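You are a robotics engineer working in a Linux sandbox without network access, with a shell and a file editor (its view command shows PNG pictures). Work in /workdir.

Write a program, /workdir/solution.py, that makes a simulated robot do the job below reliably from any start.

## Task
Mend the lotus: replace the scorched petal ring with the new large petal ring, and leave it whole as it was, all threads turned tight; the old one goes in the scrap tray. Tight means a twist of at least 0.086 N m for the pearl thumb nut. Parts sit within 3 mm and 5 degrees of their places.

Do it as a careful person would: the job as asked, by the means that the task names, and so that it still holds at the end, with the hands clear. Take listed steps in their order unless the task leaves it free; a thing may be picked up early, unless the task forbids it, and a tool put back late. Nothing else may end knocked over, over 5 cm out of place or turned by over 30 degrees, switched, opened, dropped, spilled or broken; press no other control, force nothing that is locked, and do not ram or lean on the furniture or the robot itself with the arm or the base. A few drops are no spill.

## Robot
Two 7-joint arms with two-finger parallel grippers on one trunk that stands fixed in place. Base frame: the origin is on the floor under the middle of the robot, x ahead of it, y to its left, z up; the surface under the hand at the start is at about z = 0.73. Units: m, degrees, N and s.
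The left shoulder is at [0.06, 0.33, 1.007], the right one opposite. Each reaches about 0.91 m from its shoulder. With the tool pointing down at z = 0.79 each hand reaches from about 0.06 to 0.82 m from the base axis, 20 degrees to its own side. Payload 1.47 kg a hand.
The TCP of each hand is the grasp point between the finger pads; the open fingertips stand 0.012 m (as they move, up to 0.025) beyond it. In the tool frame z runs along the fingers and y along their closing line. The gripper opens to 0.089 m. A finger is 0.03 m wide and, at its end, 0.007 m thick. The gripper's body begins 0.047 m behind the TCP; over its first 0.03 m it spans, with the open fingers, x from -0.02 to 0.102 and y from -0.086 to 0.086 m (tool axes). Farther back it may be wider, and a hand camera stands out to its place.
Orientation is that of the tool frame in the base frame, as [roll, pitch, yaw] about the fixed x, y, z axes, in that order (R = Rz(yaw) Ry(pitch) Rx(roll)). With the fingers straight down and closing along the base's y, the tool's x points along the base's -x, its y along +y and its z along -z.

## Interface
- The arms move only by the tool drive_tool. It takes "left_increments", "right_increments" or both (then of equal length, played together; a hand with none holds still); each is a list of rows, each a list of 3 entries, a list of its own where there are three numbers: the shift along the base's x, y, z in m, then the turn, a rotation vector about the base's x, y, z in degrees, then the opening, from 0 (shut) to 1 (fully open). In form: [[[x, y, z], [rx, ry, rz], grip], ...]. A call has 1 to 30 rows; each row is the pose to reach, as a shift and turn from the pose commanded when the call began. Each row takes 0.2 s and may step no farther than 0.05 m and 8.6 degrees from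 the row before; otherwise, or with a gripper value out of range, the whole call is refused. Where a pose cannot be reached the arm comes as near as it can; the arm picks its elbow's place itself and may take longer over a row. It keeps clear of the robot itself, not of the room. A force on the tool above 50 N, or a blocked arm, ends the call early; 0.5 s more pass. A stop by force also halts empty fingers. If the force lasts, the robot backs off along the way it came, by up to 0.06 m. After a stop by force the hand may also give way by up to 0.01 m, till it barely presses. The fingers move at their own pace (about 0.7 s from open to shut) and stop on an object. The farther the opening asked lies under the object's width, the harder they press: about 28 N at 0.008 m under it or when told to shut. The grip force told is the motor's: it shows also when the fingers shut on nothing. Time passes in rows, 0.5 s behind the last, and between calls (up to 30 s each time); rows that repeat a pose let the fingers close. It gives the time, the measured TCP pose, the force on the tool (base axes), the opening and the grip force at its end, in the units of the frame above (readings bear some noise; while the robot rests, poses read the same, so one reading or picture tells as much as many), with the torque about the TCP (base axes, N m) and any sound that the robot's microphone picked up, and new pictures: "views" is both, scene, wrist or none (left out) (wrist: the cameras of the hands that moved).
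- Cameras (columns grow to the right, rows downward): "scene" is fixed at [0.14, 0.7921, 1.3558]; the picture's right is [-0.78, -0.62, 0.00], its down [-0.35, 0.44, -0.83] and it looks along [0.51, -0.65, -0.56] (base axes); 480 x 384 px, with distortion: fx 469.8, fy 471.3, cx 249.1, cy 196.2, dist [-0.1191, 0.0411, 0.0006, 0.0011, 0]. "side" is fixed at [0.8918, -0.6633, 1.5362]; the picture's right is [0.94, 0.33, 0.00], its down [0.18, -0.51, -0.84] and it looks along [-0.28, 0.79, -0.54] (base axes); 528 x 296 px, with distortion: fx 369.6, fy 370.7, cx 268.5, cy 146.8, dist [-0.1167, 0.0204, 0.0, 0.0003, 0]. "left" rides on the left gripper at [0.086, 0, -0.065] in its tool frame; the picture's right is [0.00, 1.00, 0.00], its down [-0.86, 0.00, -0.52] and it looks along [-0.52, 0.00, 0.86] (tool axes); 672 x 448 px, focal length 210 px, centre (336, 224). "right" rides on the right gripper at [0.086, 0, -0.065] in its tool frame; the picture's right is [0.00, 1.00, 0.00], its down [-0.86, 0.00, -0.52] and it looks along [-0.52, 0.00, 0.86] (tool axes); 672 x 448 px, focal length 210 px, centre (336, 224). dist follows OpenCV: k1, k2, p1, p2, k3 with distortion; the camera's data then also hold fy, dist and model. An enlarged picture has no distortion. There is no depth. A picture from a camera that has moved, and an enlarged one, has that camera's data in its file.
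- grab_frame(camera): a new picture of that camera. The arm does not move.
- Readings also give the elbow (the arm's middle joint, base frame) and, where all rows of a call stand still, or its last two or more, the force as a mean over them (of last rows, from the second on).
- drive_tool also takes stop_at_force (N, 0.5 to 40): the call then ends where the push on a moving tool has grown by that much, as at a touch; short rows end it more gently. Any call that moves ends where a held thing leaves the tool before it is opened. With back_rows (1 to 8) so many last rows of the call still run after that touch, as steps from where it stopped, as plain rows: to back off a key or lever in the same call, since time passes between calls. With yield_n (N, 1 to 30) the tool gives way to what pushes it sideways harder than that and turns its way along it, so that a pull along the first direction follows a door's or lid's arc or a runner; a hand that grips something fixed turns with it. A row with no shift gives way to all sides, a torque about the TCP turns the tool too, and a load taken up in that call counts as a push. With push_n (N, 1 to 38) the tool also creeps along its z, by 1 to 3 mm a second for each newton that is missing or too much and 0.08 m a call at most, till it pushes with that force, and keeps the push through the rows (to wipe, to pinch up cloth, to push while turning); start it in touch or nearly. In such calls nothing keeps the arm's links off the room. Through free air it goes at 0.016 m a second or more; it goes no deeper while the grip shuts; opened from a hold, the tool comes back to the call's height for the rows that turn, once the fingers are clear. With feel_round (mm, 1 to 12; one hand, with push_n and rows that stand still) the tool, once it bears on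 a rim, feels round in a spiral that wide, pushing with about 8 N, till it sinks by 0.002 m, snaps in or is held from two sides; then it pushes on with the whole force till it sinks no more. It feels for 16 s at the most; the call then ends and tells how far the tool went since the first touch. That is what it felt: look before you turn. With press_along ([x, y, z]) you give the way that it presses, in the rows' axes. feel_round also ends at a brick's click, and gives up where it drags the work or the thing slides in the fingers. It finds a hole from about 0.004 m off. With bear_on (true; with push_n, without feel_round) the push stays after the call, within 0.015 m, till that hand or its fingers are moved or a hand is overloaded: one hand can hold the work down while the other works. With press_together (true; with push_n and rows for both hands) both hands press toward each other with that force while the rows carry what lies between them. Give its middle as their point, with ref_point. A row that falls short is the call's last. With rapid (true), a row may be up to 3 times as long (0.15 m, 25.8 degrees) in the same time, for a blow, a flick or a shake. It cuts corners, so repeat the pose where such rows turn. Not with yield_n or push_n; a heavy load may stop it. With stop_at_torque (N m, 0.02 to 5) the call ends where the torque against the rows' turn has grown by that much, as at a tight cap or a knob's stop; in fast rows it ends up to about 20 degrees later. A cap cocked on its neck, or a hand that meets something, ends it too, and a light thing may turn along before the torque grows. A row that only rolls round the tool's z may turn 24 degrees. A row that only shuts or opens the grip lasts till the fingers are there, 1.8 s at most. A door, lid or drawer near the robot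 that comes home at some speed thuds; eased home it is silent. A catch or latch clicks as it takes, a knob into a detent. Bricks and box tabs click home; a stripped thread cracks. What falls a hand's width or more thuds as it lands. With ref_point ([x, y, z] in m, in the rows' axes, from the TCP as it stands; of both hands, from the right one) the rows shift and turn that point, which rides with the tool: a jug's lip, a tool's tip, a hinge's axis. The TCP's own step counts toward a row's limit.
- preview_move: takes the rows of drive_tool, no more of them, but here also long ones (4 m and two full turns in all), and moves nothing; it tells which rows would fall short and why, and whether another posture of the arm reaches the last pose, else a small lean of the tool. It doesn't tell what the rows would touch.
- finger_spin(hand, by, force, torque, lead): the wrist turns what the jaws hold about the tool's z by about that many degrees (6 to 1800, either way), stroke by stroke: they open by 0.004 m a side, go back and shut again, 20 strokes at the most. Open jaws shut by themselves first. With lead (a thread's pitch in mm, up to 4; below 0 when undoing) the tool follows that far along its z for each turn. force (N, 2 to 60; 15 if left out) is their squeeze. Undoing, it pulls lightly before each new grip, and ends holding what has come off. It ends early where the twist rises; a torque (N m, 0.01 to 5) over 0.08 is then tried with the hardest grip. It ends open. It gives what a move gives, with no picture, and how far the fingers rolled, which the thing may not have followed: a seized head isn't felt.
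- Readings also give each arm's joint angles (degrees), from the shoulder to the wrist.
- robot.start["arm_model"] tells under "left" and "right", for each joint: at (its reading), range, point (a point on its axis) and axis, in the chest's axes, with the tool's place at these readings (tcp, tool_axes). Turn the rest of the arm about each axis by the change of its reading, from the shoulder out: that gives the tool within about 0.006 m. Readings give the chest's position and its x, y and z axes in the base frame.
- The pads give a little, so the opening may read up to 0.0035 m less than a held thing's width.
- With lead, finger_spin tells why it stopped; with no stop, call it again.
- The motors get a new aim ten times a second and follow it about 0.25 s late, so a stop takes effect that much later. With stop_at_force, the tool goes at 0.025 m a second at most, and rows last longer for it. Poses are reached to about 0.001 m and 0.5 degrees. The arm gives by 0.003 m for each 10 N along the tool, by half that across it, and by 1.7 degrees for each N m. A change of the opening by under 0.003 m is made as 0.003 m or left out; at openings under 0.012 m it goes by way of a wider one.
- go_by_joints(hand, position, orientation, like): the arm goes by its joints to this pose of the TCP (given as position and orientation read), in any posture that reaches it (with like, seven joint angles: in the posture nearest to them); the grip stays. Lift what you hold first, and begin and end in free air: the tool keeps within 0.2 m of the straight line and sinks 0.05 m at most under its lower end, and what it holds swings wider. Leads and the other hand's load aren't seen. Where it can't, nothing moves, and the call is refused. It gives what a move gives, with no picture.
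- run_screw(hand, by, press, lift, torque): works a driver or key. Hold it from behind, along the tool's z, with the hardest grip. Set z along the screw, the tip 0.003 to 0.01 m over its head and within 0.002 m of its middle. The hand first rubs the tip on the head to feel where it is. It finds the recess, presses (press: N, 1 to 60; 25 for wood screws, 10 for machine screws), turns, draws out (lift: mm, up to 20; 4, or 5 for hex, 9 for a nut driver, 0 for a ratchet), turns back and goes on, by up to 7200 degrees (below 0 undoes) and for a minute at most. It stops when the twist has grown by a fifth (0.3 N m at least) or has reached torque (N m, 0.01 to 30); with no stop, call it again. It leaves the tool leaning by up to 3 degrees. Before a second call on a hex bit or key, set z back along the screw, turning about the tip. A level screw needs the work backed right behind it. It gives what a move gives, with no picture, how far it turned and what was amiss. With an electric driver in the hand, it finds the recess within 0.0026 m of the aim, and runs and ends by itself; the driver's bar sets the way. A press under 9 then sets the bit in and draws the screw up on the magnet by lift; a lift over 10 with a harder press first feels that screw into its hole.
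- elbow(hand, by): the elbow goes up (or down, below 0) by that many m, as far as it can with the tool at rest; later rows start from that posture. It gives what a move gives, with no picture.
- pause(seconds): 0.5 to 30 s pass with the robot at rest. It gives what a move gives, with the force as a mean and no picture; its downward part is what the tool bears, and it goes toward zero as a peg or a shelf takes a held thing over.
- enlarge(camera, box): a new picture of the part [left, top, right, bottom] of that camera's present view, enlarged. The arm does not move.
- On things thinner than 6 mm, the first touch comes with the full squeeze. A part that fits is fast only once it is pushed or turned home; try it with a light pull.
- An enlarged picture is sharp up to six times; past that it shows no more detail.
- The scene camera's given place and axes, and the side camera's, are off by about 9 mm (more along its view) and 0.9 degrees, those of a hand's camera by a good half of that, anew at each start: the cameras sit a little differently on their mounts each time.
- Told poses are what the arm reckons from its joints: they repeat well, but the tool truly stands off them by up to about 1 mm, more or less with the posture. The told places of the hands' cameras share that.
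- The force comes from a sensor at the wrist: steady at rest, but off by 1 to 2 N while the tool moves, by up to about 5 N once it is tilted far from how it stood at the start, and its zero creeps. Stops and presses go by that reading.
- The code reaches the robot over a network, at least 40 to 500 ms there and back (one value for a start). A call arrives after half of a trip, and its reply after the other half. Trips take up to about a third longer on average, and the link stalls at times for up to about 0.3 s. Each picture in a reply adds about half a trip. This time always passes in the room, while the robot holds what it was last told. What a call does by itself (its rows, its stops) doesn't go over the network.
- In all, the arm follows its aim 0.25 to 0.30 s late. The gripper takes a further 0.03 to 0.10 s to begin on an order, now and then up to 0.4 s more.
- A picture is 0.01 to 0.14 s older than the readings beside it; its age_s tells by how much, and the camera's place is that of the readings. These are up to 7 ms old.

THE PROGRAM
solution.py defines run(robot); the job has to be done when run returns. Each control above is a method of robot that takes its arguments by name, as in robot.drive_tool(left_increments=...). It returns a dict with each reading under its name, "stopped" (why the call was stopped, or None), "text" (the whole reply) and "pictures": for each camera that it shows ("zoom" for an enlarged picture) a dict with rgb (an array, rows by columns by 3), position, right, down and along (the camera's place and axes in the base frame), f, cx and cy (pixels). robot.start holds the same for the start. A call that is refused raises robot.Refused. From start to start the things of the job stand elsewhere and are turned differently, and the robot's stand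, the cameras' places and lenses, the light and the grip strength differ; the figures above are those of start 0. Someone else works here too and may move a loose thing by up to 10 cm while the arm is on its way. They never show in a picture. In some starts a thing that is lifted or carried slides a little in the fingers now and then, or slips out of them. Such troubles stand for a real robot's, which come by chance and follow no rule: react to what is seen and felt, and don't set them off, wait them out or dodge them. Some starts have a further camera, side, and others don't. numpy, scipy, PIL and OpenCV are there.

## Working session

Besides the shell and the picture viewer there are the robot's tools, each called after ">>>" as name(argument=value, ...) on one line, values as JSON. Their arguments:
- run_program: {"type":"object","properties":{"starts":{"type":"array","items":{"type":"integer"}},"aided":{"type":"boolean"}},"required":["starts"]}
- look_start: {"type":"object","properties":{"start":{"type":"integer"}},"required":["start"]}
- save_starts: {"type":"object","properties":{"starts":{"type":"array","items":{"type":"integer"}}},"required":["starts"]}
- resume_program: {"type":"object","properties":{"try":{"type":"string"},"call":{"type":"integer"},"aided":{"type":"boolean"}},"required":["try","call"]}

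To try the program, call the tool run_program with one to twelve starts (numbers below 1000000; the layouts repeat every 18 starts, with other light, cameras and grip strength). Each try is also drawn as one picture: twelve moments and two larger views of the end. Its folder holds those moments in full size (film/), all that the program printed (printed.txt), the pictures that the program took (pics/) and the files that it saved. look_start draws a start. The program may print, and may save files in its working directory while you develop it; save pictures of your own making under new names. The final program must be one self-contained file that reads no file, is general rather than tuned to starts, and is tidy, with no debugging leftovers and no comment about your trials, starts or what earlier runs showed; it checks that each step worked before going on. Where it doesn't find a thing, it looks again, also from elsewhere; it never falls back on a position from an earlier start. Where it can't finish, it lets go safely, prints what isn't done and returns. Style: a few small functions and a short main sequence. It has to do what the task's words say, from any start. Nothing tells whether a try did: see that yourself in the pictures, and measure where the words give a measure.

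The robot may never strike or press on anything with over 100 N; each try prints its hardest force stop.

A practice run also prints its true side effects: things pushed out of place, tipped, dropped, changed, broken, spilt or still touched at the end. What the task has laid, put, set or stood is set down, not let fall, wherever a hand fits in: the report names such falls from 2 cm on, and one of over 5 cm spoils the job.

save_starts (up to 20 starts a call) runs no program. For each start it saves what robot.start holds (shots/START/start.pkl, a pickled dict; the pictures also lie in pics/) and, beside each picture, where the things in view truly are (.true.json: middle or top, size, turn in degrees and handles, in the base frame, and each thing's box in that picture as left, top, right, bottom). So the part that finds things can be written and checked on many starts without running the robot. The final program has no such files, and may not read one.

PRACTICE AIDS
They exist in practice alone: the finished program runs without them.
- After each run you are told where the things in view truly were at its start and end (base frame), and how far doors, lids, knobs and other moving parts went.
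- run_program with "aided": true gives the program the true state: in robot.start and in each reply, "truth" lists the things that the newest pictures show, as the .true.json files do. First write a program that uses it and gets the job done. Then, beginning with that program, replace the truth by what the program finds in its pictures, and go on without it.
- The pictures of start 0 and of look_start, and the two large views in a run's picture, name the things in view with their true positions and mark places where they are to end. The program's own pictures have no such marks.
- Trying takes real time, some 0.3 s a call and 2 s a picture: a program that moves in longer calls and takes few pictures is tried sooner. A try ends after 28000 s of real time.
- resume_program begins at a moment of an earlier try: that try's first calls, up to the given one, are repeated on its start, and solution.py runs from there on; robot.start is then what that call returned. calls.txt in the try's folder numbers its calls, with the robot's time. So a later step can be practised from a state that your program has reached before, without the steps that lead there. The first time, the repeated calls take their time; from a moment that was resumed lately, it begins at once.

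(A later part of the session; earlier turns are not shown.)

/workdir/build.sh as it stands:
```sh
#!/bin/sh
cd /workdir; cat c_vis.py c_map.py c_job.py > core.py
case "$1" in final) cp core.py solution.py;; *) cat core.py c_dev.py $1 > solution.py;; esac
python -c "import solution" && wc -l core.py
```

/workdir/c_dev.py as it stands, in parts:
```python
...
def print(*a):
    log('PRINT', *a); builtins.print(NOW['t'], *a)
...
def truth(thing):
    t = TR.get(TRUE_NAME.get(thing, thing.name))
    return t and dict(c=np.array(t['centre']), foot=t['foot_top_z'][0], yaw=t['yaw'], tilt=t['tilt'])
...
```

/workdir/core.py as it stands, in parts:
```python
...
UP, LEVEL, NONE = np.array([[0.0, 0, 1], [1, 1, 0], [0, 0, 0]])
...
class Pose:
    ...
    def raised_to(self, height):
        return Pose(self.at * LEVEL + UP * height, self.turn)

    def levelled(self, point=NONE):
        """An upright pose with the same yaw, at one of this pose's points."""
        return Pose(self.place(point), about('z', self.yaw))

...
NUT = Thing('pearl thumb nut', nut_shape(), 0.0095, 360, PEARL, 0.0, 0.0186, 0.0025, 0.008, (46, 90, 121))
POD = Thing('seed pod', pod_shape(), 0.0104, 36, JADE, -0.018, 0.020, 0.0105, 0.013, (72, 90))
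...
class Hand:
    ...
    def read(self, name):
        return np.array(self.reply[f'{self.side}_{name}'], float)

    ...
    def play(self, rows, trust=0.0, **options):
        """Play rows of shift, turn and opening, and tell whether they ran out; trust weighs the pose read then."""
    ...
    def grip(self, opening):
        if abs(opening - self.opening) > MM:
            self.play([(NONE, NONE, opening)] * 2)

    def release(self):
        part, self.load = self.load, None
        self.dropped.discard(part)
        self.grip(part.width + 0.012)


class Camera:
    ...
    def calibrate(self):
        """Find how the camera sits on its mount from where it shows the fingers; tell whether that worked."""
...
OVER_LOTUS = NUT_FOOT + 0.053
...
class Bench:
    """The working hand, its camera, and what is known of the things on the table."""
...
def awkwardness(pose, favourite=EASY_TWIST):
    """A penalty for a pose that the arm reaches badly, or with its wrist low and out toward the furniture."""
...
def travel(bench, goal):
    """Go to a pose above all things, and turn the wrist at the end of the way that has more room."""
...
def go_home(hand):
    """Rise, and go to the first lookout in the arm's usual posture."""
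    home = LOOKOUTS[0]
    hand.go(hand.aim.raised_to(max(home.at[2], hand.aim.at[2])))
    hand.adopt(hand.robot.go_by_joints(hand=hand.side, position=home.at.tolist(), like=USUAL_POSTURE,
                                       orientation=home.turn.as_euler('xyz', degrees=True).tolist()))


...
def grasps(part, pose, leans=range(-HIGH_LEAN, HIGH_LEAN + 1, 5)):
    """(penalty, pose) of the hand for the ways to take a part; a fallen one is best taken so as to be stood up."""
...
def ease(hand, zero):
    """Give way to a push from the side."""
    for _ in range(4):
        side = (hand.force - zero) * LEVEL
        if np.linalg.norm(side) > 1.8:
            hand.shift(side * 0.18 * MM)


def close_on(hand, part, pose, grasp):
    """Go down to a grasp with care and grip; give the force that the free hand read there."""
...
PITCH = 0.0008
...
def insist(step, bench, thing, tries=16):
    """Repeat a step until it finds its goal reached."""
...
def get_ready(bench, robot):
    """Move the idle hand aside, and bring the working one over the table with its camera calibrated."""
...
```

>>> run_program(starts=[36,37,38,39,40,41,42,43,44,45,46,47])

```text
start 36: the program ran to its end; ended at 712 s after 452 calls; force stops 0; side effects: none; picture: runs/025_start36/film.png
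truly, at the start (base frame, m): large petal ring middle [0.645, 0.502, 0.739], turned -42.0 degrees; silver petal ring middle [0.598, 0.18, 0.804], turned -67.0 degrees; small petal ring middle [0.598, 0.18, 0.813], turned -90.0 degrees; gilt stamen crown middle [0.598, 0.18, 0.822], turned -67.0 degrees; jade seed pod middle [0.598, 0.18, 0.831], turned -90.0 degrees; pearl thumb nut middle [0.598, 0.18, 0.851], turned -90.0 degrees; scorched petal ring middle [0.598, 0.18, 0.795], turned -90.0 degrees; scrap dish top [0.71, 0.109, 0.734], turned -99.0 degrees; long roller middle [0.575, -0.141, 0.761], turned -180.0 degrees; short roller middle [0.647, -0.13, 0.761], turned -180.0 degrees; roller rest middle [0.61, -0.14, 0.746], turned -90.0 degrees; index card middle [0.21, 0.72, 0.926], turned 0.0 degrees; scrap tray middle [0.71, 0.109, 0.742], turned -99.0 degrees; bronze bearing middle [0.733, -0.07, 0.739], turned -90.0 degrees; white nylon saddle middle [0.733, -0.14, 0.749], turned -90.0 degrees
truly, at the end (base frame, m): large petal ring middle [0.598, 0.18, 0.795], turned -90.0 degrees; silver petal ring middle [0.598, 0.18, 0.804], turned -67.0 degrees; small petal ring middle [0.597, 0.18, 0.813], turned -90.0 degrees; gilt stamen crown middle [0.598, 0.18, 0.822], turned -67.0 degrees; jade seed pod middle [0.598, 0.18, 0.831], turned -89.0 degrees; pearl thumb nut middle [0.598, 0.18, 0.851], turned 145.0 degrees; scorched petal ring middle [0.709, 0.109, 0.743], turned -82.0 degrees; scrap dish top [0.71, 0.109, 0.734], turned -99.0 degrees; scrap tray middle [0.71, 0.109, 0.742], turned -99.0 degrees; long roller middle [0.575, -0.141, 0.761], turned -180.0 degrees
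703.2 The lotus is mended, and the scorched ring lies in the scrap tray.

start 37: the program ran to its end; ended at 799 s after 405 calls; force stops 0; side effects: none; picture: runs/025_start37/film.png
truly, at the start (base frame, m): large petal ring middle [0.592, 0.103, 0.739], turned -9.0 degrees; silver petal ring middle [0.698, 0.08, 0.804], turned -67.0 degrees; small petal ring middle [0.698, 0.08, 0.813], turned -90.0 degrees; gilt stamen crown middle [0.698, 0.08, 0.822], turned -67.0 degrees; jade seed pod middle [0.698, 0.08, 0.831], turned -90.0 degrees; pearl thumb nut middle [0.698, 0.08, 0.851], turned -90.0 degrees; scorched petal ring middle [0.698, 0.08, 0.795], turned -90.0 degrees; scrap dish top [0.665, -0.042, 0.734], turned -79.0 degrees; index card middle [0.31, 0.62, 0.926], turned 0.0 degrees
truly, at the end (base frame, m): large petal ring middle [0.699, 0.08, 0.795], turned 0.0 degrees; silver petal ring middle [0.698, 0.08, 0.804], turned -67.0 degrees; small petal ring middle [0.698, 0.08, 0.813], turned -90.0 degrees; gilt stamen crown middle [0.698, 0.08, 0.822], turned -83.0 degrees; jade seed pod middle [0.698, 0.08, 0.831], turned -90.0 degrees; pearl thumb nut middle [0.698, 0.08, 0.851], turned 105.0 degrees; scorched petal ring middle [0.662, -0.043, 0.743], turned -53.0 degrees; scrap dish top [0.665, -0.042, 0.734], turned -79.0 degrees; scrap tray middle [0.665, -0.042, 0.742], turned -79.0 degrees
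789.8 The lotus is mended, and the scorched ring lies in the scrap tray.

start 38: the program ran to its end; ended at 753 s after 411 calls; force stops 0; side effects: none; picture: runs/025_start38/film.png
truly, at the start (base frame, m): large petal ring middle [0.766, 0.169, 0.741], turned -164.0 degrees; silver petal ring middle [0.648, 0.08, 0.804], turned -67.0 degrees; small petal ring middle [0.648, 0.08, 0.813], turned -90.0 degrees; gilt stamen crown middle [0.648, 0.08, 0.822], turned -67.0 degrees; jade seed pod middle [0.648, 0.08, 0.831], turned -90.0 degrees; pearl thumb nut middle [0.648, 0.08, 0.851], turned -90.0 degrees; scorched petal ring middle [0.648, 0.08, 0.795], turned -90.0 degrees; scrap dish top [0.577, -0.038, 0.734], turned -69.0 degrees
truly, at the end (base frame, m): large petal ring middle [0.648, 0.08, 0.795], turned 0.0 degrees; silver petal ring middle [0.648, 0.079, 0.804], turned -68.0 degrees; small petal ring middle [0.648, 0.08, 0.813], turned -45.0 degrees; gilt stamen crown middle [0.648, 0.08, 0.822], turned -68.0 degrees; jade seed pod middle [0.648, 0.08, 0.831], turned -91.0 degrees; pearl thumb nut middle [0.648, 0.08, 0.851], turned 166.0 degrees; scorched petal ring middle [0.576, -0.038, 0.743], turned -53.0 degrees; scrap dish top [0.577, -0.038, 0.734], turned -69.0 degrees; scrap tray middle [0.577, -0.038, 0.742], turned -69.0 degrees; long roller middle [0.625, -0.241, 0.761], turned -180.0 degrees
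744.9 The lotus is mended, and the scorched ring lies in the scrap tray.

start 39: the program ran to its end; ended at 721 s after 441 calls; force stops 0; side effects: none; picture: runs/025_start39/film.png
truly, at the start (base frame, m): large petal ring middle [0.68, 0.299, 0.741], turned -130.0 degrees; silver petal ring middle [0.648, 0.13, 0.804], turned -67.0 degrees; small petal ring middle [0.648, 0.13, 0.813], turned -90.0 degrees; gilt stamen crown middle [0.648, 0.13, 0.822], turned -67.0 degrees; jade seed pod middle [0.648, 0.13, 0.831], turned -90.0 degrees; pearl thumb nut middle [0.648, 0.13, 0.851], turned -90.0 degrees; scorched petal ring middle [0.648, 0.13, 0.795], turned -90.0 degrees; scrap dish top [0.767, 0.104, 0.734], turned 148.0 degrees; long roller middle [0.625, -0.191, 0.761], turned -180.0 degrees; roller rest middle [0.66, -0.19, 0.746], turned -90.0 degrees
truly, at the end (base frame, m): large petal ring middle [0.648, 0.13, 0.795], turned -135.0 degrees; silver petal ring middle [0.648, 0.13, 0.804], turned -67.0 degrees; small petal ring middle [0.648, 0.13, 0.813], turned -90.0 degrees; gilt stamen crown middle [0.648, 0.13, 0.822], turned -53.0 degrees; jade seed pod middle [0.648, 0.13, 0.831], turned -89.0 degrees; pearl thumb nut middle [0.648, 0.13, 0.851], turned 73.0 degrees; scorched petal ring middle [0.766, 0.103, 0.743], turned -98.0 degrees; scrap dish top [0.767, 0.104, 0.734], turned 148.0 degrees; scrap tray middle [0.767, 0.104, 0.742], turned 148.0 degrees; long roller middle [0.625, -0.191, 0.761], turned -180.0 degrees
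469.3 the stamen crown is no longer where it was; trying again
714.3 The lotus is mended, and the scorched ring lies in the scrap tray.

start 40: the program ran to its end; ended at 792 s after 453 calls; force stops 0; side effects: none; picture: runs/025_start40/film.png
truly, at the start (base frame, m): large petal ring middle [0.588, 0.265, 0.741], turned -158.0 degrees; silver petal ring middle [0.598, 0.08, 0.804], turned -67.0 degrees; small petal ring middle [0.598, 0.08, 0.813], turned -90.0 degrees; gilt stamen crown middle [0.598, 0.08, 0.822], turned -67.0 degrees; jade seed pod middle [0.598, 0.08, 0.831], turned -90.0 degrees; pearl thumb nut middle [0.598, 0.08, 0.851], turned -90.0 degrees; scorched petal ring middle [0.598, 0.08, 0.795], turned -90.0 degrees; scrap dish top [0.699, 0.036, 0.734], turned 174.0 degrees; long roller middle [0.575, -0.241, 0.761], turned -180.0 degrees; short roller middle [0.647, -0.23, 0.761], turned -180.0 degrees; roller rest middle [0.61, -0.24, 0.746], turned -90.0 degrees; scrap tray middle [0.699, 0.036, 0.742], turned 174.0 degrees; bronze bearing middle [0.733, -0.17, 0.739], turned -90.0 degrees; white nylon saddle middle [0.733, -0.24, 0.749], turned -90.0 degrees; index card middle [0.21, 0.62, 0.926], turned 0.0 degrees; bronze bearing middle [0.801, -0.17, 0.739], turned -90.0 degrees
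truly, at the end (base frame, m): large petal ring middle [0.597, 0.08, 0.795], turned 180.0 degrees; silver petal ring middle [0.598, 0.08, 0.804], turned -67.0 degrees; small petal ring middle [0.598, 0.08, 0.813], turned -90.0 degrees; gilt stamen crown middle [0.598, 0.08, 0.822], turned -67.0 degrees; jade seed pod middle [0.598, 0.08, 0.831], turned -90.0 degrees; pearl thumb nut middle [0.598, 0.08, 0.851], turned 103.0 degrees; scorched petal ring middle [0.697, 0.037, 0.743], turned 22.0 degrees; scrap dish top [0.699, 0.036, 0.734], turned 174.0 degrees; long roller middle [0.575, -0.241, 0.761], turned -180.0 degrees; scrap tray middle [0.699, 0.036, 0.742], turned 174.0 degrees; roller rest middle [0.61, -0.24, 0.746], turned -90.0 degrees; short roller middle [0.647, -0.23, 0.761], turned -180.0 degrees
616.4 the pearl thumb nut is no longer where it was; trying again
784.9 The lotus is mended, and the scorched ring lies in the scrap tray.

start 41: the program ran to its end; ended at 704 s after 424 calls; force stops 0; side effects: none; picture: runs/025_start41/film.png
truly, at the start (base frame, m): large petal ring middle [0.622, 0.213, 0.741], turned -22.0 degrees; silver petal ring middle [0.648, 0.08, 0.804], turned -67.0 degrees; small petal ring middle [0.648, 0.08, 0.813], turned -90.0 degrees; gilt stamen crown middle [0.648, 0.08, 0.822], turned -67.0 degrees; jade seed pod middle [0.648, 0.08, 0.831], turned -90.0 degrees; pearl thumb nut middle [0.648, 0.08, 0.851], turned -90.0 degrees; scorched petal ring middle [0.648, 0.08, 0.795], turned -90.0 degrees; scrap dish top [0.694, -0.072, 0.734], turned -94.0 degrees; index card middle [0.26, 0.62, 0.926], turned 0.0 degrees; long roller middle [0.625, -0.241, 0.761], turned -180.0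 degrees
truly, at the end (base frame, m): large petal ring middle [0.648, 0.08, 0.795], turned -45.0 degrees; silver petal ring middle [0.648, 0.08, 0.804], turned -112.0 degrees; small petal ring middle [0.648, 0.08, 0.813], turned -90.0 degrees; gilt stamen crown middle [0.648, 0.08, 0.822], turned -68.0 degrees; jade seed pod middle [0.648, 0.08, 0.831], turned -90.0 degrees; pearl thumb nut middle [0.648, 0.08, 0.851], turned 149.0 degrees; scorched petal ring middle [0.692, -0.072, 0.743], turned 23.0 degrees; scrap dish top [0.694, -0.072, 0.734], turned -94.0 degrees; long roller middle [0.625, -0.241, 0.761], turned -180.0 degrees
696.3 The lotus is mended, and the scorched ring lies in the scrap tray.

start 42: the program ran to its end; ended at 821 s after 449 calls; force stops 0; side effects: none; picture: runs/025_start42/film.png
truly, at the start (base frame, m): large petal ring middle [0.579, 0.264, 0.741], turned -156.0 degrees; silver petal ring middle [0.598, 0.08, 0.804], turned -67.0 degrees; small petal ring middle [0.598, 0.08, 0.813], turned -90.0 degrees; gilt stamen crown middle [0.598, 0.08, 0.822], turned -67.0 degrees; jade seed pod middle [0.598, 0.08, 0.831], turned -90.0 degrees; pearl thumb nut middle [0.598, 0.08, 0.851], turned -90.0 degrees; scorched petal ring middle [0.598, 0.08, 0.795], turned -90.0 degrees; scrap dish top [0.696, 0.025, 0.734], turned -104.0 degrees; long roller middle [0.575, -0.241, 0.761], turned -180.0 degrees; short roller middle [0.647, -0.23, 0.761], turned -180.0 degrees; index card middle [0.21, 0.62, 0.926], turned 0.0 degrees; roller rest middle [0.61, -0.24, 0.746], turned -90.0 degrees; scrap tray middle [0.696, 0.025, 0.742], turned -104.0 degrees
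truly, at the end (base frame, m): large petal ring middle [0.598, 0.08, 0.795], turned 180.0 degrees; silver petal ring middle [0.598, 0.08, 0.804], turned -67.0 degrees; small petal ring middle [0.598, 0.08, 0.813], turned 180.0 degrees; gilt stamen crown middle [0.598, 0.08, 0.822], turned -83.0 degrees; jade seed pod middle [0.598, 0.08, 0.831], turned -90.0 degrees; pearl thumb nut middle [0.598, 0.08, 0.851], turned 164.0 degrees; scorched petal ring middle [0.696, 0.026, 0.743], turned -83.0 degrees; scrap dish top [0.696, 0.025, 0.734], turned -104.0 degrees; long roller middle [0.575, -0.241, 0.761], turned -180.0 degrees; scrap tray middle [0.696, 0.025, 0.742], turned -104.0 degrees; roller rest middle [0.61, -0.24, 0.746], turned -90.0 degrees; short roller middle [0.647, -0.23, 0.761], turned -180.0 degrees
244.5 the small petal ring slipped out of the fingers; trying again
568.5 the pearl thumb nut slipped out of the fingers; it may have moved the part below
814.8 The lotus is mended, and the scorched ring lies in the scrap tray.

start 43: the program ran to its end; ended at 1012 s after 501 calls; force stops 0; side effects: none; picture: runs/025_start43/film.png
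truly, at the start (base frame, m): large petal ring middle [0.524, 0.281, 0.741], turned 83.0 degrees; silver petal ring middle [0.548, 0.13, 0.804], turned -67.0 degrees; small petal ring middle [0.548, 0.13, 0.813], turned -90.0 degrees; gilt stamen crown middle [0.548, 0.13, 0.822], turned -67.0 degrees; jade seed pod middle [0.548, 0.13, 0.831], turned -90.0 degrees; pearl thumb nut middle [0.548, 0.13, 0.851], turned -90.0 degrees; scorched petal ring middle [0.548, 0.13, 0.795], turned -90.0 degrees; scrap dish top [0.495, -0.004, 0.734], turned -54.0 degrees; scrap tray middle [0.495, -0.004, 0.742], turned -54.0 degrees
truly, at the end (base frame, m): large petal ring middle [0.548, 0.13, 0.795], turned 90.0 degrees; silver petal ring middle [0.548, 0.13, 0.804], turned -67.0 degrees; small petal ring middle [0.548, 0.13, 0.813], turned 0.0 degrees; gilt stamen crown middle [0.548, 0.13, 0.822], turned -128.0 degrees; jade seed pod middle [0.548, 0.13, 0.831], turned -90.0 degrees; pearl thumb nut middle [0.548, 0.13, 0.851], turned 159.0 degrees; scorched petal ring middle [0.494, -0.005, 0.743], turned -128.0 degrees; scrap dish top [0.495, -0.004, 0.734], turned -54.0 degrees; long roller middle [0.525, -0.191, 0.761], turned -180.0 degrees; scrap tray middle [0.495, -0.004, 0.742], turned -54.0 degrees; roller rest middle [0.56, -0.19, 0.746], turned -90.0 degrees; short roller middle [0.597, -0.18, 0.761], turned -180.0 degrees; lotus leaflet middle [0.868, 0.191, 0.863], turned -91.0 degrees
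470.6 the small petal ring slipped out of the fingers; it may have moved the part below
612.6 the stamen crown slipped out of the fingers; it may have moved the part below
1004.2 The lotus is mended, and the scorched ring lies in the scrap tray.

start 44: the program ran to its end; ended at 714 s after 435 calls; force stops 0; side effects: none; picture: runs/025_start44/film.png
truly, at the start (base frame, m): large petal ring middle [0.607, 0.254, 0.741], turned 22.0 degrees; silver petal ring middle [0.548, 0.08, 0.804], turned -67.0 degrees; small petal ring middle [0.548, 0.08, 0.813], turned -90.0 degrees; gilt stamen crown middle [0.548, 0.08, 0.822], turned -67.0 degrees; jade seed pod middle [0.548, 0.08, 0.831], turned -90.0 degrees; pearl thumb nut middle [0.548, 0.08, 0.851], turned -90.0 degrees; scorched petal ring middle [0.548, 0.08, 0.795], turned -90.0 degrees; scrap dish top [0.466, -0.036, 0.734], turned -95.0 degrees; scrap tray middle [0.466, -0.036, 0.742], turned -95.0 degrees; long roller middle [0.525, -0.241, 0.761], turned -180.0 degrees; short roller middle [0.597, -0.23, 0.761], turned -180.0 degrees; roller rest middle [0.56, -0.24, 0.746], turned -90.0 degrees
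truly, at the end (base frame, m): large petal ring middle [0.548, 0.08, 0.795], turned 0.0 degrees; silver petal ring middle [0.548, 0.08, 0.804], turned -113.0 degrees; small petal ring middle [0.548, 0.08, 0.813], turned -90.0 degrees; gilt stamen crown middle [0.548, 0.08, 0.822], turned -68.0 degrees; jade seed pod middle [0.548, 0.08, 0.831], turned -90.0 degrees; pearl thumb nut middle [0.548, 0.08, 0.851], turned 137.0 degrees; scorched petal ring middle [0.465, -0.035, 0.743], turned -68.0 degrees; scrap dish top [0.466, -0.036, 0.734], turned -95.0 degrees; long roller middle [0.525, -0.241, 0.761], turned -180.0 degrees; lotus leaflet middle [0.84, 0.167, 0.863], turned -88.0 degrees; short roller middle [0.597, -0.23, 0.761], turned -180.0 degrees; roller rest middle [0.56, -0.24, 0.746], turned -90.0 degrees; scrap tray middle [0.466, -0.036, 0.742], turned -95.0 degrees
433.0 the small petal ring is no longer where it was; trying again
705.8 The lotus is mended, and the scorched ring lies in the scrap tray.

start 45: the program ran to its end; ended at 680 s after 421 calls; force stops 0; side effects: none; picture: runs/025_start45/film.png
truly, at the start (base frame, m): large petal ring middle [0.436, 0.133, 0.739], turned -58.0 degrees; silver petal ring middle [0.548, 0.13, 0.804], turned -67.0 degrees; small petal ring middle [0.548, 0.13, 0.813], turned -90.0 degrees; gilt stamen crown middle [0.548, 0.13, 0.822], turned -67.0 degrees; jade seed pod middle [0.548, 0.13, 0.831], turned -90.0 degrees; pearl thumb nut middle [0.548, 0.13, 0.851], turned -90.0 degrees; scorched petal ring middle [0.548, 0.13, 0.795], turned -90.0 degrees; scrap dish top [0.679, 0.116, 0.734], turned 113.0 degrees; long roller middle [0.525, -0.191, 0.761], turned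 -180.0 degrees; short roller middle [0.597, -0.18, 0.761], turned -180.0 degrees; roller rest middle [0.56, -0.19, 0.746], turned -90.0 degrees; scrap tray middle [0.679, 0.116, 0.742], turned 113.0 degrees; bronze bearing middle [0.683, -0.12, 0.739], turned -90.0 degrees; white nylon saddle middle [0.683, -0.19, 0.749], turned -90.0 degrees
truly, at the end (base frame, m): large petal ring middle [0.548, 0.13, 0.795], turned -45.0 degrees; silver petal ring middle [0.548, 0.13, 0.804], turned -67.0 degrees; small petal ring middle [0.548, 0.13, 0.813], turned -90.0 degrees; gilt stamen crown middle [0.548, 0.13, 0.822], turned -67.0 degrees; jade seed pod middle [0.548, 0.13, 0.831], turned -90.0 degrees; pearl thumb nut middle [0.548, 0.13, 0.851], turned 142.0 degrees; scorched petal ring middle [0.679, 0.115, 0.743], turned -52.0 degrees; scrap dish top [0.679, 0.116, 0.734], turned 113.0 degrees; scrap tray middle [0.679, 0.116, 0.742], turned 113.0 degrees; long roller middle [0.525, -0.191, 0.761], turned -180.0 degrees; roller rest middle [0.56, -0.19, 0.746], turned -90.0 degrees; short roller middle [0.597, -0.18, 0.761], turned -180.0 degrees; lotus leaflet middle [0.875, 0.149, 0.863], turned -88.0 degrees
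209.4 the stamen crown slipped out of the fingers; trying again
673.9 The lotus is mended, and the scorched ring lies in the scrap tray.

start 46: the program ran to its end; ended at 896 s after 421 calls; force stops 0; side effects: none; picture: runs/025_start46/film.png
truly, at the start (base frame, m): large petal ring middle [0.708, 0.135, 0.739], turned 0.0 degrees; silver petal ring middle [0.598, 0.08, 0.804], turned -67.0 degrees; small petal ring middle [0.598, 0.08, 0.813], turned -90.0 degrees; gilt stamen crown middle [0.598, 0.08, 0.822], turned -67.0 degrees; jade seed pod middle [0.598, 0.08, 0.831], turned -90.0 degrees; pearl thumb nut middle [0.598, 0.08, 0.851], turned -90.0 degrees; scorched petal ring middle [0.598, 0.08, 0.795], turned -90.0 degrees; scrap dish top [0.493, 0.01, 0.734], turned -87.0 degrees; long roller middle [0.575, -0.241, 0.761], turned -180.0 degrees; scrap tray middle [0.493, 0.01, 0.742], turned -87.0 degrees
truly, at the end (base frame, m): large petal ring middle [0.598, 0.08, 0.795], turned -45.0 degrees; silver petal ring middle [0.598, 0.08, 0.804], turned -67.0 degrees; small petal ring middle [0.598, 0.08, 0.813], turned -90.0 degrees; gilt stamen crown middle [0.598, 0.08, 0.822], turned -68.0 degrees; jade seed pod middle [0.598, 0.08, 0.831], turned -90.0 degrees; pearl thumb nut middle [0.598, 0.08, 0.851], turned 97.0 degrees; scorched petal ring middle [0.493, 0.009, 0.743], turned -67.0 degrees; scrap dish top [0.493, 0.01, 0.734], turned -87.0 degrees; scrap tray middle [0.493, 0.01, 0.742], turned -87.0 degrees; long roller middle [0.575, -0.241, 0.761], turned -180.0 degrees; roller rest middle [0.61, -0.24, 0.746], turned -90.0 degrees; short roller middle [0.647, -0.23, 0.761], turned -180.0 degrees
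474.8 the silver petal ring is no longer where it was; trying again
888.7 The lotus is mended, and the scorched ring lies in the scrap tray.

start 47: the program ran to its end; ended at 795 s after 459 calls; force stops 0; side effects: none; picture: runs/025_start47/film.png
truly, at the start (base frame, m): large petal ring middle [0.777, 0.113, 0.739], turned 151.0 degrees; silver petal ring middle [0.648, 0.13, 0.804], turned -67.0 degrees; small petal ring middle [0.648, 0.13, 0.813], turned -90.0 degrees; gilt stamen crown middle [0.648, 0.13, 0.822], turned -67.0 degrees; jade seed pod middle [0.648, 0.13, 0.831], turned -90.0 degrees; pearl thumb nut middle [0.648, 0.13, 0.851], turned -90.0 degrees; scorched petal ring middle [0.648, 0.13, 0.795], turned -90.0 degrees; scrap dish top [0.542, 0.032, 0.734], turned -106.0 degrees; scrap tray middle [0.542, 0.032, 0.742], turned -106.0 degrees; index card middle [0.26, 0.67, 0.926], turned 0.0 degrees
truly, at the end (base frame, m): large petal ring middle [0.648, 0.13, 0.795], turned 45.0 degrees; silver petal ring middle [0.648, 0.13, 0.804], turned -67.0 degrees; small petal ring middle [0.648, 0.13, 0.813], turned -90.0 degrees; gilt stamen crown middle [0.648, 0.13, 0.822], turned -53.0 degrees; jade seed pod middle [0.648, 0.13, 0.831], turned -90.0 degrees; pearl thumb nut middle [0.648, 0.13, 0.851], turned 114.0 degrees; scorched petal ring middle [0.542, 0.033, 0.743], turned -83.0 degrees; scrap dish top [0.542, 0.032, 0.734], turned -106.0 degrees; scrap tray middle [0.542, 0.032, 0.742], turned -106.0 degrees; long roller middle [0.625, -0.191, 0.761], turned -180.0 degrees
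386.6 the new petal ring sits askew in the fingers; trying again
542.2 the stamen crown is no longer where it was; trying again
787.6 The lotus is mended, and the scorched ring lies in the scrap tray.
```

```bash
cd /workdir && for r in runs/025_*; do echo "$r $(grep '    \. f' $r/log.txt | sed -E 's/.*STOP/STOP/' | cut -c1-260 | tr '\n' '|')"; done; grep -h 'inspect' runs/025_start42/log.txt | tail -6; grep -l 'leant\|hardest' runs/025_*/log.txt runs/024_*/log.txt
```

```text
runs/025_start36 STOP the twist at the wrist rose to the torque asked for fingers rolled: 310.0 strokes: 4|
runs/025_start37 STOP the twist at the wrist rose to the torque asked for fingers rolled: 999.0 strokes: 8|
runs/025_start38  692.5     . f 0 [0.6486 0.0799 0.8687] [179.9 0.5 165.8] [0.0 -0.1 -0.6] 0.0289 0.1   fingers rolled: 970.0 strokes: 6|STOP the twist at the wrist rose to the torque asked for fingers rolled: 30.0 strokes: 2|
runs/025_start39 STOP the twist at the wrist rose to the torque asked for fingers rolled: 319.0 strokes: 4|
runs/025_start40 STOP the twist at the wrist rose to the torque asked for fingers rolled: 319.0 strokes: 4|
runs/025_start41 STOP the twist at the wrist rose to the torque asked for fingers rolled: 319.0 strokes: 4|
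runs/025_start42  732.4     . f 0 [0.5994 0.0801 0.8698] [179.6 0.4 -125.6] [0.3 0.2 0.0] 0.0288 0.0   fingers rolled: 1100.0 strokes: 7|STOP the twist at the wrist rose to the torque asked for fingers rolled: 697.0 strokes: 6|
runs/025_start43  927.0     . f 0 [0.5477 0.1297 0.87] [-179.8 -0.9 -114.8] [-0.4 0.3 0.3] 0.0288 0.1   fingers rolled: 1100.0 strokes: 7|STOP the twist at the wrist rose to the torque asked for fingers rolled: 714.0 strokes: 6|
runs/025_start44 STOP the twist at the wrist rose to the torque asked for fingers rolled: 319.0 strokes: 4|
runs/025_start45 STOP the twist at the wrist rose to the torque asked for fingers rolled: 319.0 strokes: 4|
runs/025_start46  804.9     . f 0 [0.5985 0.08 0.8694] [179.4 -0.1 178.7] [0.1 0.0 -0.2] 0.0288 0.2   fingers rolled: 1100.0 strokes: 7|STOP the twist at the wrist rose to the torque asked for fingers rolled: 647.0 strokes: 6|
runs/025_start47 STOP the twist at the wrist rose to the torque asked for fingers rolled: 329.0 strokes: 4|
 797.6   inspect 096 pearl thumb nut 0.78 (598.0 79.6 841.2 y-0.0 t0.2) 
 797.6   inspect 096 seed pod 0.71 (598.2 79.8 822.5 y17.6 t0.1) 
 797.6   inspect 096 stamen crown 0.51 (598.2 79.4 813.6 y7.4 t0.3) 
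 797.6   inspect 096 small petal ring 0.50 (598.4 79.9 804.4 y-0.4 t0.6) 
 797.6   inspect 096 silver petal ring 0.59 (598.8 79.4 795.3 y22.6 t0.2) 
 797.6   inspect 096 new petal ring 0.56 (598.1 79.5 786.5 y-0.1 t0.3) 
```

View /workdir/runs/025_start43/film.png

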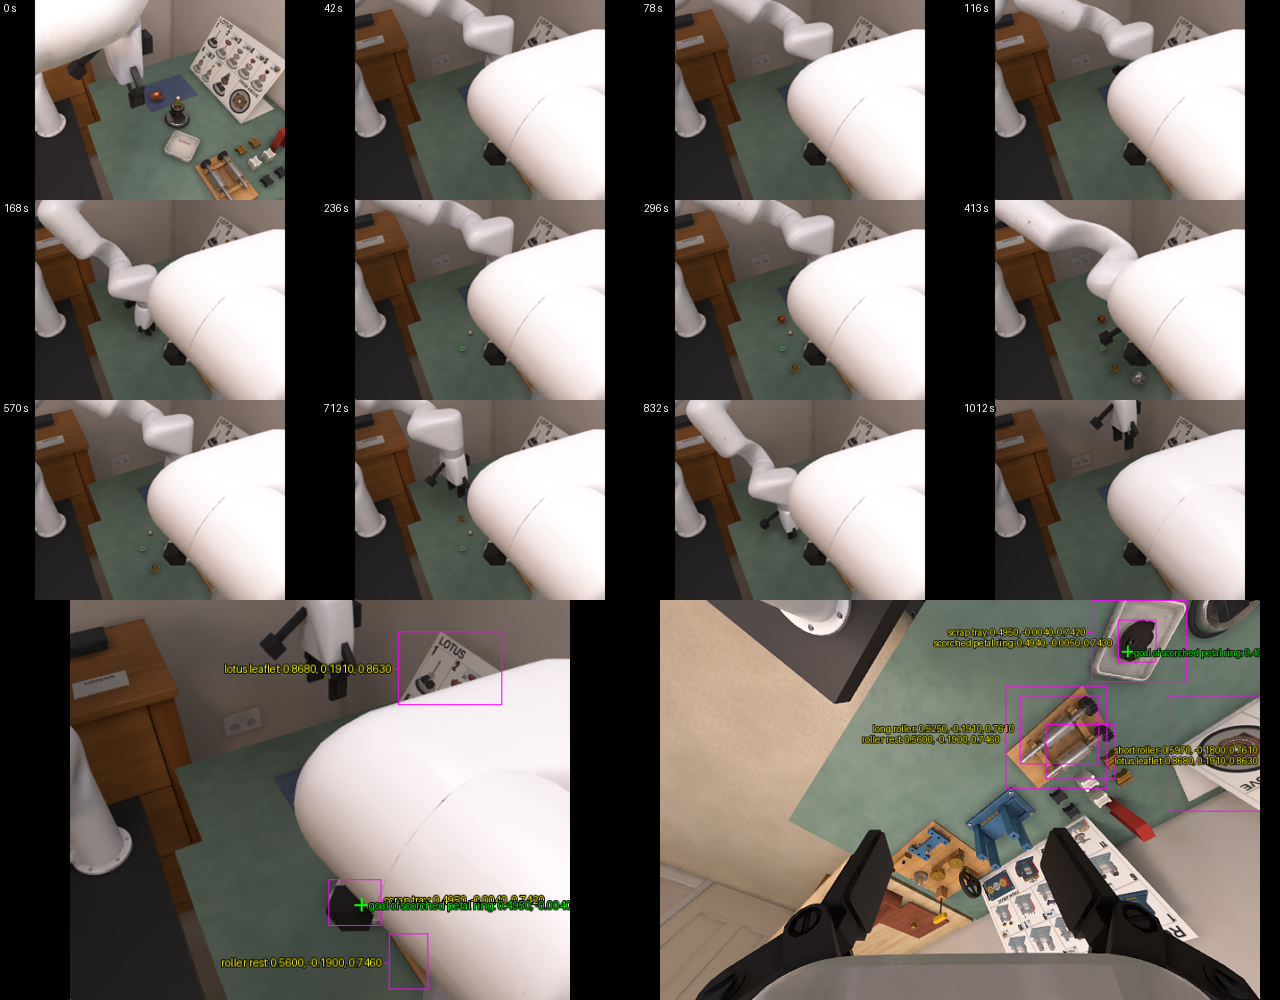

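```bash
cd /workdir && tail -12 runs/025_start38/calls.txt; tail -4 runs/025_start39/calls.txt; grep -n grab_frame runs/025_start38/calls.txt | tail -1;  grep -n grab_frame runs/025_start39/calls.txt | tail -1; awk '$1>600 && $1<700' runs/025_start38/log.txt | grep '    \. ' | cut -c1-215 | tail -22
cat > x_torque.py <<'E'


def MAIN(robot):
    robot.start = robot.grab_frame(camera='left')
    bench = Bench(robot); hand = bench.hand
    bench.camera.calibrate()
    insist(find_lotus, bench, NUT)
    hand.grip(NUT.width + 0.012)
    pose = bench.seats[NUT]
    _, grasp = min(grasps(NUT, pose.levelled(), [0]), key=lambda o: o[0] + awkwardness(o[1], 150))
    travel(bench, grasp.raised_to(OVER_LOTUS))
    zero = close_on(hand, NUT, pose, grasp); ease(hand, zero)
    hand.grip(0.005)
    t0 = np.array(robot.pause(seconds=1)['left_wrist_torque'])[2]
    for k in range(14):
        hand.play([(NONE, -UP * (0.5 if k < 8 else 2), hand.opening)] * 2)
        r = robot.pause(seconds=1); robot.grab_frame(camera='left')
        print('TQ hand yaw', r['left_orientation'][2], 'torque', round(r['left_wrist_torque'][2] - t0, 3), 'nut yaw', truth(NUT)['yaw'])
    hand.release(); go_home(hand)
E
./build.sh x_torque.py
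```

```text
400 722.8 s enlarge
401 725.0 s drive_tool
402 725.8 s drive_tool
403 725.9 s enlarge
404 741.8 s drive_tool
405 741.8 s grab_frame
406 742.9 s enlarge
407 744.9 s drive_tool
408 745.0 s grab_frame
409 746.1 s enlarge
410 750.8 s drive_tool
411 752.6 s go_by_joints
438 714.6 s grab_frame
439 715.2 s enlarge
440 719.4 s drive_tool
441 721.1 s go_by_joints
408:408 745.0 s grab_frame
438:438 714.6 s grab_frame
 600.5     . d 1 [0.6475 0.0798 0.8734] [179.8 0.2 -177.8] [-1.1 0.8 -2.3] 0.0186 15.2  
 601.8     . d 2 [0.6474 0.0798 0.8734] [179.8 0.2 -177.8] [-0.2 0.3 -0.3] 0.0285 0.2  
 602.6     . d 1 [0.6474 0.0797 0.8734] [179.8 0.2 -177.8] [-0.2 0.3 -0.4] 0.0285 0.0  
 606.1     . d 14 [0.6483 0.0801 0.873] [-180.0 -0.2 122.1] [-0.1 0.0 -0.5] 0.0285 0.0 [47, 43, -35, 77, 25, 67, 132] 
 607.4     . d 2 [0.6484 0.0796 0.873] [-180.0 -0.2 121.9] [1.2 0.2 -0.5] 0.0186 26.2  
 611.2     . d 14 [0.6482 0.0798 0.8725] [179.9 0.2 -177.9] [-0.5 0.3 -0.1] 0.0186 25.7 [10, 40, 19, 78, -14, 64, -147] 
 612.5     . d 2 [0.6481 0.0798 0.8725] [179.9 0.2 -178.0] [-0.3 0.2 -0.4] 0.0281 0.1  
 613.4     . d 1 [0.6481 0.0798 0.8725] [179.9 0.2 -178.0] [-0.2 0.2 -0.4] 0.0281 0.1  
 617.0     . d 14 [0.6475 0.0796 0.8724] [180.0 0.1 122.2] [-0.1 0.0 -0.5] 0.0281 0.1 [47, 43, -35, 78, 26, 67, 132] 
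 618.2     . d 2 [0.6479 0.08 0.8723] [179.9 0.1 122.2] [1.0 0.6 -0.5] 0.0186 22.7  
 622.9     . d 14 [0.6479 0.0799 0.8716] [-179.9 0.1 -178.0] [0.1 0.2 -0.1] 0.0186 22.5 [10, 40, 19, 79, -13, 64, -148] 
 624.1     . d 2 [0.6478 0.0799 0.8716] [-179.9 0.1 -177.9] [0.0 0.1 -0.4] 0.0281 0.0  
 625.0     . d 1 [0.6478 0.0799 0.8716] [-179.9 0.1 -177.9] [-0.2 0.1 -0.4] 0.0281 0.0  
 628.5     . d 14 [0.6479 0.0796 0.8716] [179.7 0.2 122.3] [-0.3 0.2 -0.3] 0.0281 0.0 [48, 43, -36, 78, 26, 66, 132] 
 629.7     . d 2 [0.648 0.0799 0.8716] [179.7 0.1 122.2] [0.2 0.4 -0.4] 0.0186 22.4  
 633.3     . d 14 [0.6483 0.0796 0.8711] [179.9 0.1 -123.8] [-0.6 -0.3 -0.4] 0.0186 22.4 [17, 39, 8, 78, -6, 63, -97] STOP stopped in row 13 (left hand): the torque grew by the amount asked; the commanded pose is no
 692.5     . f 0 [0.6486 0.0799 0.8687] [179.9 0.5 165.8] [0.0 -0.1 -0.6] 0.0289 0.1   fingers rolled: 970.0 strokes: 6
1309 core.py
```

>>> resume_program(try="025_start38", call=408, aided=true)

```text
start 38: the program crashed; ended at 745 s after 1 calls; force stops 0; side effects: none; picture: runs/026_start38/film.png
truly, at the start (base frame, m): large petal ring middle [0.766, 0.169, 0.741], turned -164.0 degrees; silver petal ring middle [0.648, 0.08, 0.804], turned -67.0 degrees; small petal ring middle [0.648, 0.08, 0.813], turned -90.0 degrees; gilt stamen crown middle [0.648, 0.08, 0.822], turned -67.0 degrees; jade seed pod middle [0.648, 0.08, 0.831], turned -90.0 degrees; pearl thumb nut middle [0.648, 0.08, 0.851], turned -90.0 degrees; scorched petal ring middle [0.648, 0.08, 0.795], turned -90.0 degrees; scrap dish top [0.577, -0.038, 0.734], turned -69.0 degrees
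truly, at the end (base frame, m): large petal ring middle [0.648, 0.08, 0.795], turned 0.0 degrees; silver petal ring middle [0.648, 0.079, 0.804], turned -68.0 degrees; small petal ring middle [0.648, 0.08, 0.813], turned -45.0 degrees; gilt stamen crown middle [0.648, 0.08, 0.822], turned -68.0 degrees; jade seed pod middle [0.648, 0.08, 0.831], turned -91.0 degrees; pearl thumb nut middle [0.648, 0.08, 0.851], turned 166.0 degrees; scorched petal ring middle [0.576, -0.038, 0.743], turned -53.0 degrees; scrap dish top [0.577, -0.038, 0.734], turned -69.0 degrees; scrap tray middle [0.577, -0.038, 0.742], turned -69.0 degrees; long roller middle [0.625, -0.241, 0.761], turned -180.0 degrees; short roller middle [0.697, -0.23, 0.761], turned -180.0 degrees; roller rest middle [0.66, -0.24, 0.746], turned -90.0 degrees; bronze bearing middle [0.783, -0.17, 0.739], turned -90.0 degrees; white nylon saddle middle [0.783, -0.24, 0.749], turned -90.0 degrees; bronze bearing middle [0.851, -0.17, 0.739], turned -90.0 degrees; white nylon saddle middle [0.851, -0.24, 0.749], turned -90.0 degrees
Traceback (most recent call last):
  File "solution.py", line 1389, in run
    try: MAIN(Spy(robot))
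         ~~~~^^^^^^^^^^^^
  File "solution.py", line 1397, in MAIN
    bench = Bench(robot); hand = bench.hand
  File "solution.py", line 684, in __init__
    self.hand = Hand(robot, 'left')
                ~~~~^^^^^^^^^^^^^^^
  File "solution.py", line 555, in __init__
    self.adopt(robot.start)
    ~~~~~~~~~~^^^^^^^^^^^^^
  File "solution.py", line 559, in adopt
    self.aim = self.pose
               ^^^^^^^^^
  File "solution.py", line 568, in pose
    return Pose(self.read('position'), Rotation.from_euler('xyz', self.read('orientation'), degrees=True))
                ~~~~~~~~~^^^^^^^^^^^^
  File "solution.py", line 564, in read
    return np.array(self.reply[f'{self.side}_{name}'], float)
                    ~~~~~~~~~~^^^^^^^^^^^^^^^^^^^^^^^
KeyError: 'left_position'
```

```bash
cd /workdir && sed -i "/robot.start = robot.grab_frame/d" x_torque.py && ./build.sh x_torque.py
```

```text
1309 core.py
```

>>> resume_program(try="025_start38", call=408, aided=true)

```text
start 38: the program ran to its end; ended at 822 s after 60 calls; force stops 0; side effects: none; picture: runs/027_start38/film.png
truly, at the start (base frame, m): large petal ring middle [0.766, 0.169, 0.741], turned -164.0 degrees; silver petal ring middle [0.648, 0.08, 0.804], turned -67.0 degrees; small petal ring middle [0.648, 0.08, 0.813], turned -90.0 degrees; gilt stamen crown middle [0.648, 0.08, 0.822], turned -67.0 degrees; jade seed pod middle [0.648, 0.08, 0.831], turned -90.0 degrees; pearl thumb nut middle [0.648, 0.08, 0.851], turned -90.0 degrees; scorched petal ring middle [0.648, 0.08, 0.795], turned -90.0 degrees; scrap dish top [0.577, -0.038, 0.734], turned -69.0 degrees
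truly, at the end (base frame, m): large petal ring middle [0.648, 0.08, 0.795], turned -1.0 degrees; silver petal ring middle [0.648, 0.08, 0.804], turned -71.0 degrees; small petal ring middle [0.648, 0.08, 0.813], turned -49.0 degrees; gilt stamen crown middle [0.648, 0.08, 0.822], turned -73.0 degrees; jade seed pod middle [0.648, 0.08, 0.831], turned -97.0 degrees; pearl thumb nut middle [0.648, 0.08, 0.851], turned 154.0 degrees; scorched petal ring middle [0.576, -0.038, 0.743], turned -53.0 degrees; scrap dish top [0.577, -0.038, 0.734], turned -69.0 degrees; scrap tray middle [0.577, -0.038, 0.742], turned -69.0 degrees; long roller middle [0.625, -0.241, 0.761], turned -180.0 degrees
777.0 TQ hand yaw -60.6 torque 0.07 nut yaw 166.0
779.8 TQ hand yaw -61.1 torque 0.04 nut yaw 165.0
782.6 TQ hand yaw -61.6 torque 0.07 nut yaw 165.0
785.4 TQ hand yaw -62.0 torque 0.07 nut yaw 164.0
788.2 TQ hand yaw -62.5 torque 0.04 nut yaw 164.0
791.0 TQ hand yaw -63.0 torque 0.02 nut yaw 163.0
794.0 TQ hand yaw -63.4 torque 0.08 nut yaw 163.0
796.8 TQ hand yaw -63.9 torque 0.08 nut yaw 163.0
799.6 TQ hand yaw -65.9 torque 0.08 nut yaw 161.0
802.4 TQ hand yaw -67.9 torque 0.08 nut yaw 159.0
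805.2 TQ hand yaw -69.8 torque 0.07 nut yaw 158.0
808.0 TQ hand yaw -71.8 torque 0.1 nut yaw 157.0
810.9 TQ hand yaw -73.7 torque 0.07 nut yaw 155.0
813.7 TQ hand yaw -75.9 torque 0.07 nut yaw 154.0
```

```bash
cd /workdir && for r in runs/025_*; do echo "$r $(grep 'inspect.*nut' $r/log.txt | sed -E 's/.*\(([0-9.]+) ([0-9.]+) ([0-9.]+).*/\3/' | tr '\n' ' ') pod $(grep 'inspect.*pod' $r/log.txt | sed -E 's/.*\(([0-9.]+) ([0-9.]+) ([0-9.]+).*/\3/' | tr '\n' ' ')"; done
cat > x_torque.py <<'E'


def MAIN(robot):
    bench = Bench(robot); hand = bench.hand
    if robot.start['time_s'] < 1: get_ready(bench, robot)
    else: bench.camera.calibrate()
    insist(find_lotus, bench, NUT)
    hand.grip(NUT.width + 0.012)
    pose = bench.seats[NUT]
    _, grasp = min(grasps(NUT, pose.levelled(), [0]), key=lambda o: o[0] + awkwardness(o[1], 320))
    travel(bench, grasp.raised_to(OVER_LOTUS))
    zero = close_on(hand, NUT, pose, grasp); ease(hand, zero)
    def mean(n):
        rs = [robot.pause(seconds=0.5) for _ in range(n)]
        t = np.array([r['left_wrist_torque'][2] for r in rs])
        return t.mean(), t.std(), rs[-1]
    hand.load = None; hand.grip(0.03)
    t0, sd, _ = mean(25); print('zero', round(t0, 3), 'sd', round(sd, 3))
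    hand.grip(0.005)
    for step in STEPS:
        n = int(abs(step) / 3) + 1
        hand.play([(-UP * PITCH * step / 360 * k / n, -UP * step * k / n, hand.opening) for k in range(1, n + 1)])
        first = hand.read('wrist_torque')[2]
        t, sd, r = mean(8); robot.grab_frame(camera='left')
        print('TQ hand', r['left_orientation'][2], 'first', round(first - t0, 2), 'mean', round(t - t0, 3), 'fz', r['left_ft_force'][2], 'nut', truth(NUT)['yaw'], 'pod', truth(POD)['yaw'], str(hand.reply['stopped'] or '')[:50], 'heard' in hand.reply['text'])
    hand.grip(0.03); t1, sd, _ = mean(25); print('zero after', round(t1, 3))
    go_home(hand)
STEPS = [2, 2, 5, 10, 10, 10] + [20] * 11
E
./build.sh x_torque.py
```

```text
runs/025_start36 839.9 840.3  pod 822.1 822.3 
runs/025_start37 840.7 840.5  pod 822.4 822.2 
runs/025_start38 841.2 841.2  pod 822.6 822.9 
runs/025_start39 839.3 839.4  pod 821.8 821.8 
runs/025_start40 840.7 840.9  pod 822.4 822.6 
runs/025_start41 839.5 839.6  pod 821.8 821.7 
runs/025_start42 840.7 841.2  pod 822.2 822.5 
runs/025_start43 840.9 840.8  pod 822.5 822.5 
runs/025_start44 839.3 840.0  pod 821.3 821.7 
runs/025_start45 840.4 840.7  pod 822.4 822.4 
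runs/025_start46 840.8 840.6  pod 822.4 822.3 
runs/025_start47 840.3 840.3  pod 822.2 821.9 
1309 core.py
```

>>> resume_program(try="025_start38", call=408, aided=true)

```text
start 38: the program ran to its end; ended at 1022 s after 240 calls; force stops 0; side effects: none; picture: runs/028_start38/film.png
truly, at the start (base frame, m): large petal ring middle [0.766, 0.169, 0.741], turned -164.0 degrees; silver petal ring middle [0.648, 0.08, 0.804], turned -67.0 degrees; small petal ring middle [0.648, 0.08, 0.813], turned -90.0 degrees; gilt stamen crown middle [0.648, 0.08, 0.822], turned -67.0 degrees; jade seed pod middle [0.648, 0.08, 0.831], turned -90.0 degrees; pearl thumb nut middle [0.648, 0.08, 0.851], turned -90.0 degrees; scorched petal ring middle [0.648, 0.08, 0.795], turned -90.0 degrees; scrap dish top [0.577, -0.038, 0.734], turned -69.0 degrees
truly, at the end (base frame, m): large petal ring middle [0.648, 0.08, 0.795], turned -3.0 degrees; silver petal ring middle [0.648, 0.08, 0.804], turned -75.0 degrees; small petal ring middle [0.648, 0.079, 0.813], turned -54.0 degrees; gilt stamen crown middle [0.648, 0.08, 0.822], turned -79.0 degrees; jade seed pod middle [0.648, 0.08, 0.831], turned -104.0 degrees; pearl thumb nut middle [0.648, 0.08, 0.851], turned 143.0 degrees; scorched petal ring middle [0.576, -0.038, 0.743], turned -53.0 degrees; scrap dish top [0.577, -0.038, 0.734], turned -69.0 degrees; scrap tray middle [0.577, -0.038, 0.742], turned -69.0 degrees; long roller middle [0.625, -0.241, 0.761], turned -180.0 degrees
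805.2 zero 0.034 sd 0.005
816.1 TQ hand 118.1 first 0.11 mean 0.017 fz -0.6 nut 164.0 pod -91.0  False
825.9 TQ hand 116.1 first 0.1 mean 0.022 fz -0.6 nut 162.0 pod -92.0  False
835.9 TQ hand 111.2 first 0.18 mean 0.036 fz -0.5 nut 159.0 pod -93.0  False
846.3 TQ hand 101.2 first 0.14 mean 0.072 fz -0.3 nut 154.0 pod -94.0  False
856.7 TQ hand 91.2 first 0.11 mean 0.019 fz -0.7 nut 153.0 pod -95.0  False
867.1 TQ hand 81.2 first 0.06 mean -0.002 fz -0.6 nut 153.0 pod -95.0  False
878.1 TQ hand 61.1 first 0.1 mean 0.003 fz -0.3 nut 152.0 pod -96.0  False
889.1 TQ hand 41.1 first 0.17 mean 0.071 fz -0.6 nut 150.0 pod -97.0  False
900.1 TQ hand 20.9 first 0.03 mean -0.012 fz -0.1 nut 150.0 pod -98.0  False
911.1 TQ hand 1.0 first 0.15 mean 0.035 fz -0.4 nut 149.0 pod -99.0  False
922.0 TQ hand -18.8 first 0.13 mean 0.026 fz -0.7 nut 148.0 pod -99.0  False
933.0 TQ hand -38.9 first 0.07 mean -0.004 fz -0.8 nut 147.0 pod -100.0  False
943.9 TQ hand -58.9 first 0.18 mean 0.085 fz -0.6 nut 146.0 pod -101.0  False
954.9 TQ hand -79.0 first 0.13 mean 0.011 fz -0.8 nut 145.0 pod -102.0  False
965.8 TQ hand -99.0 first 0.13 mean 0.031 fz -0.7 nut 144.0 pod -103.0  False
976.8 TQ hand -118.6 first 0.16 mean 0.068 fz -0.7 nut 144.0 pod -103.0  False
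988.0 TQ hand -139.1 first 0.05 mean -0.024 fz -0.9 nut 143.0 pod -104.0  False
1016.7 zero after 0.04
```

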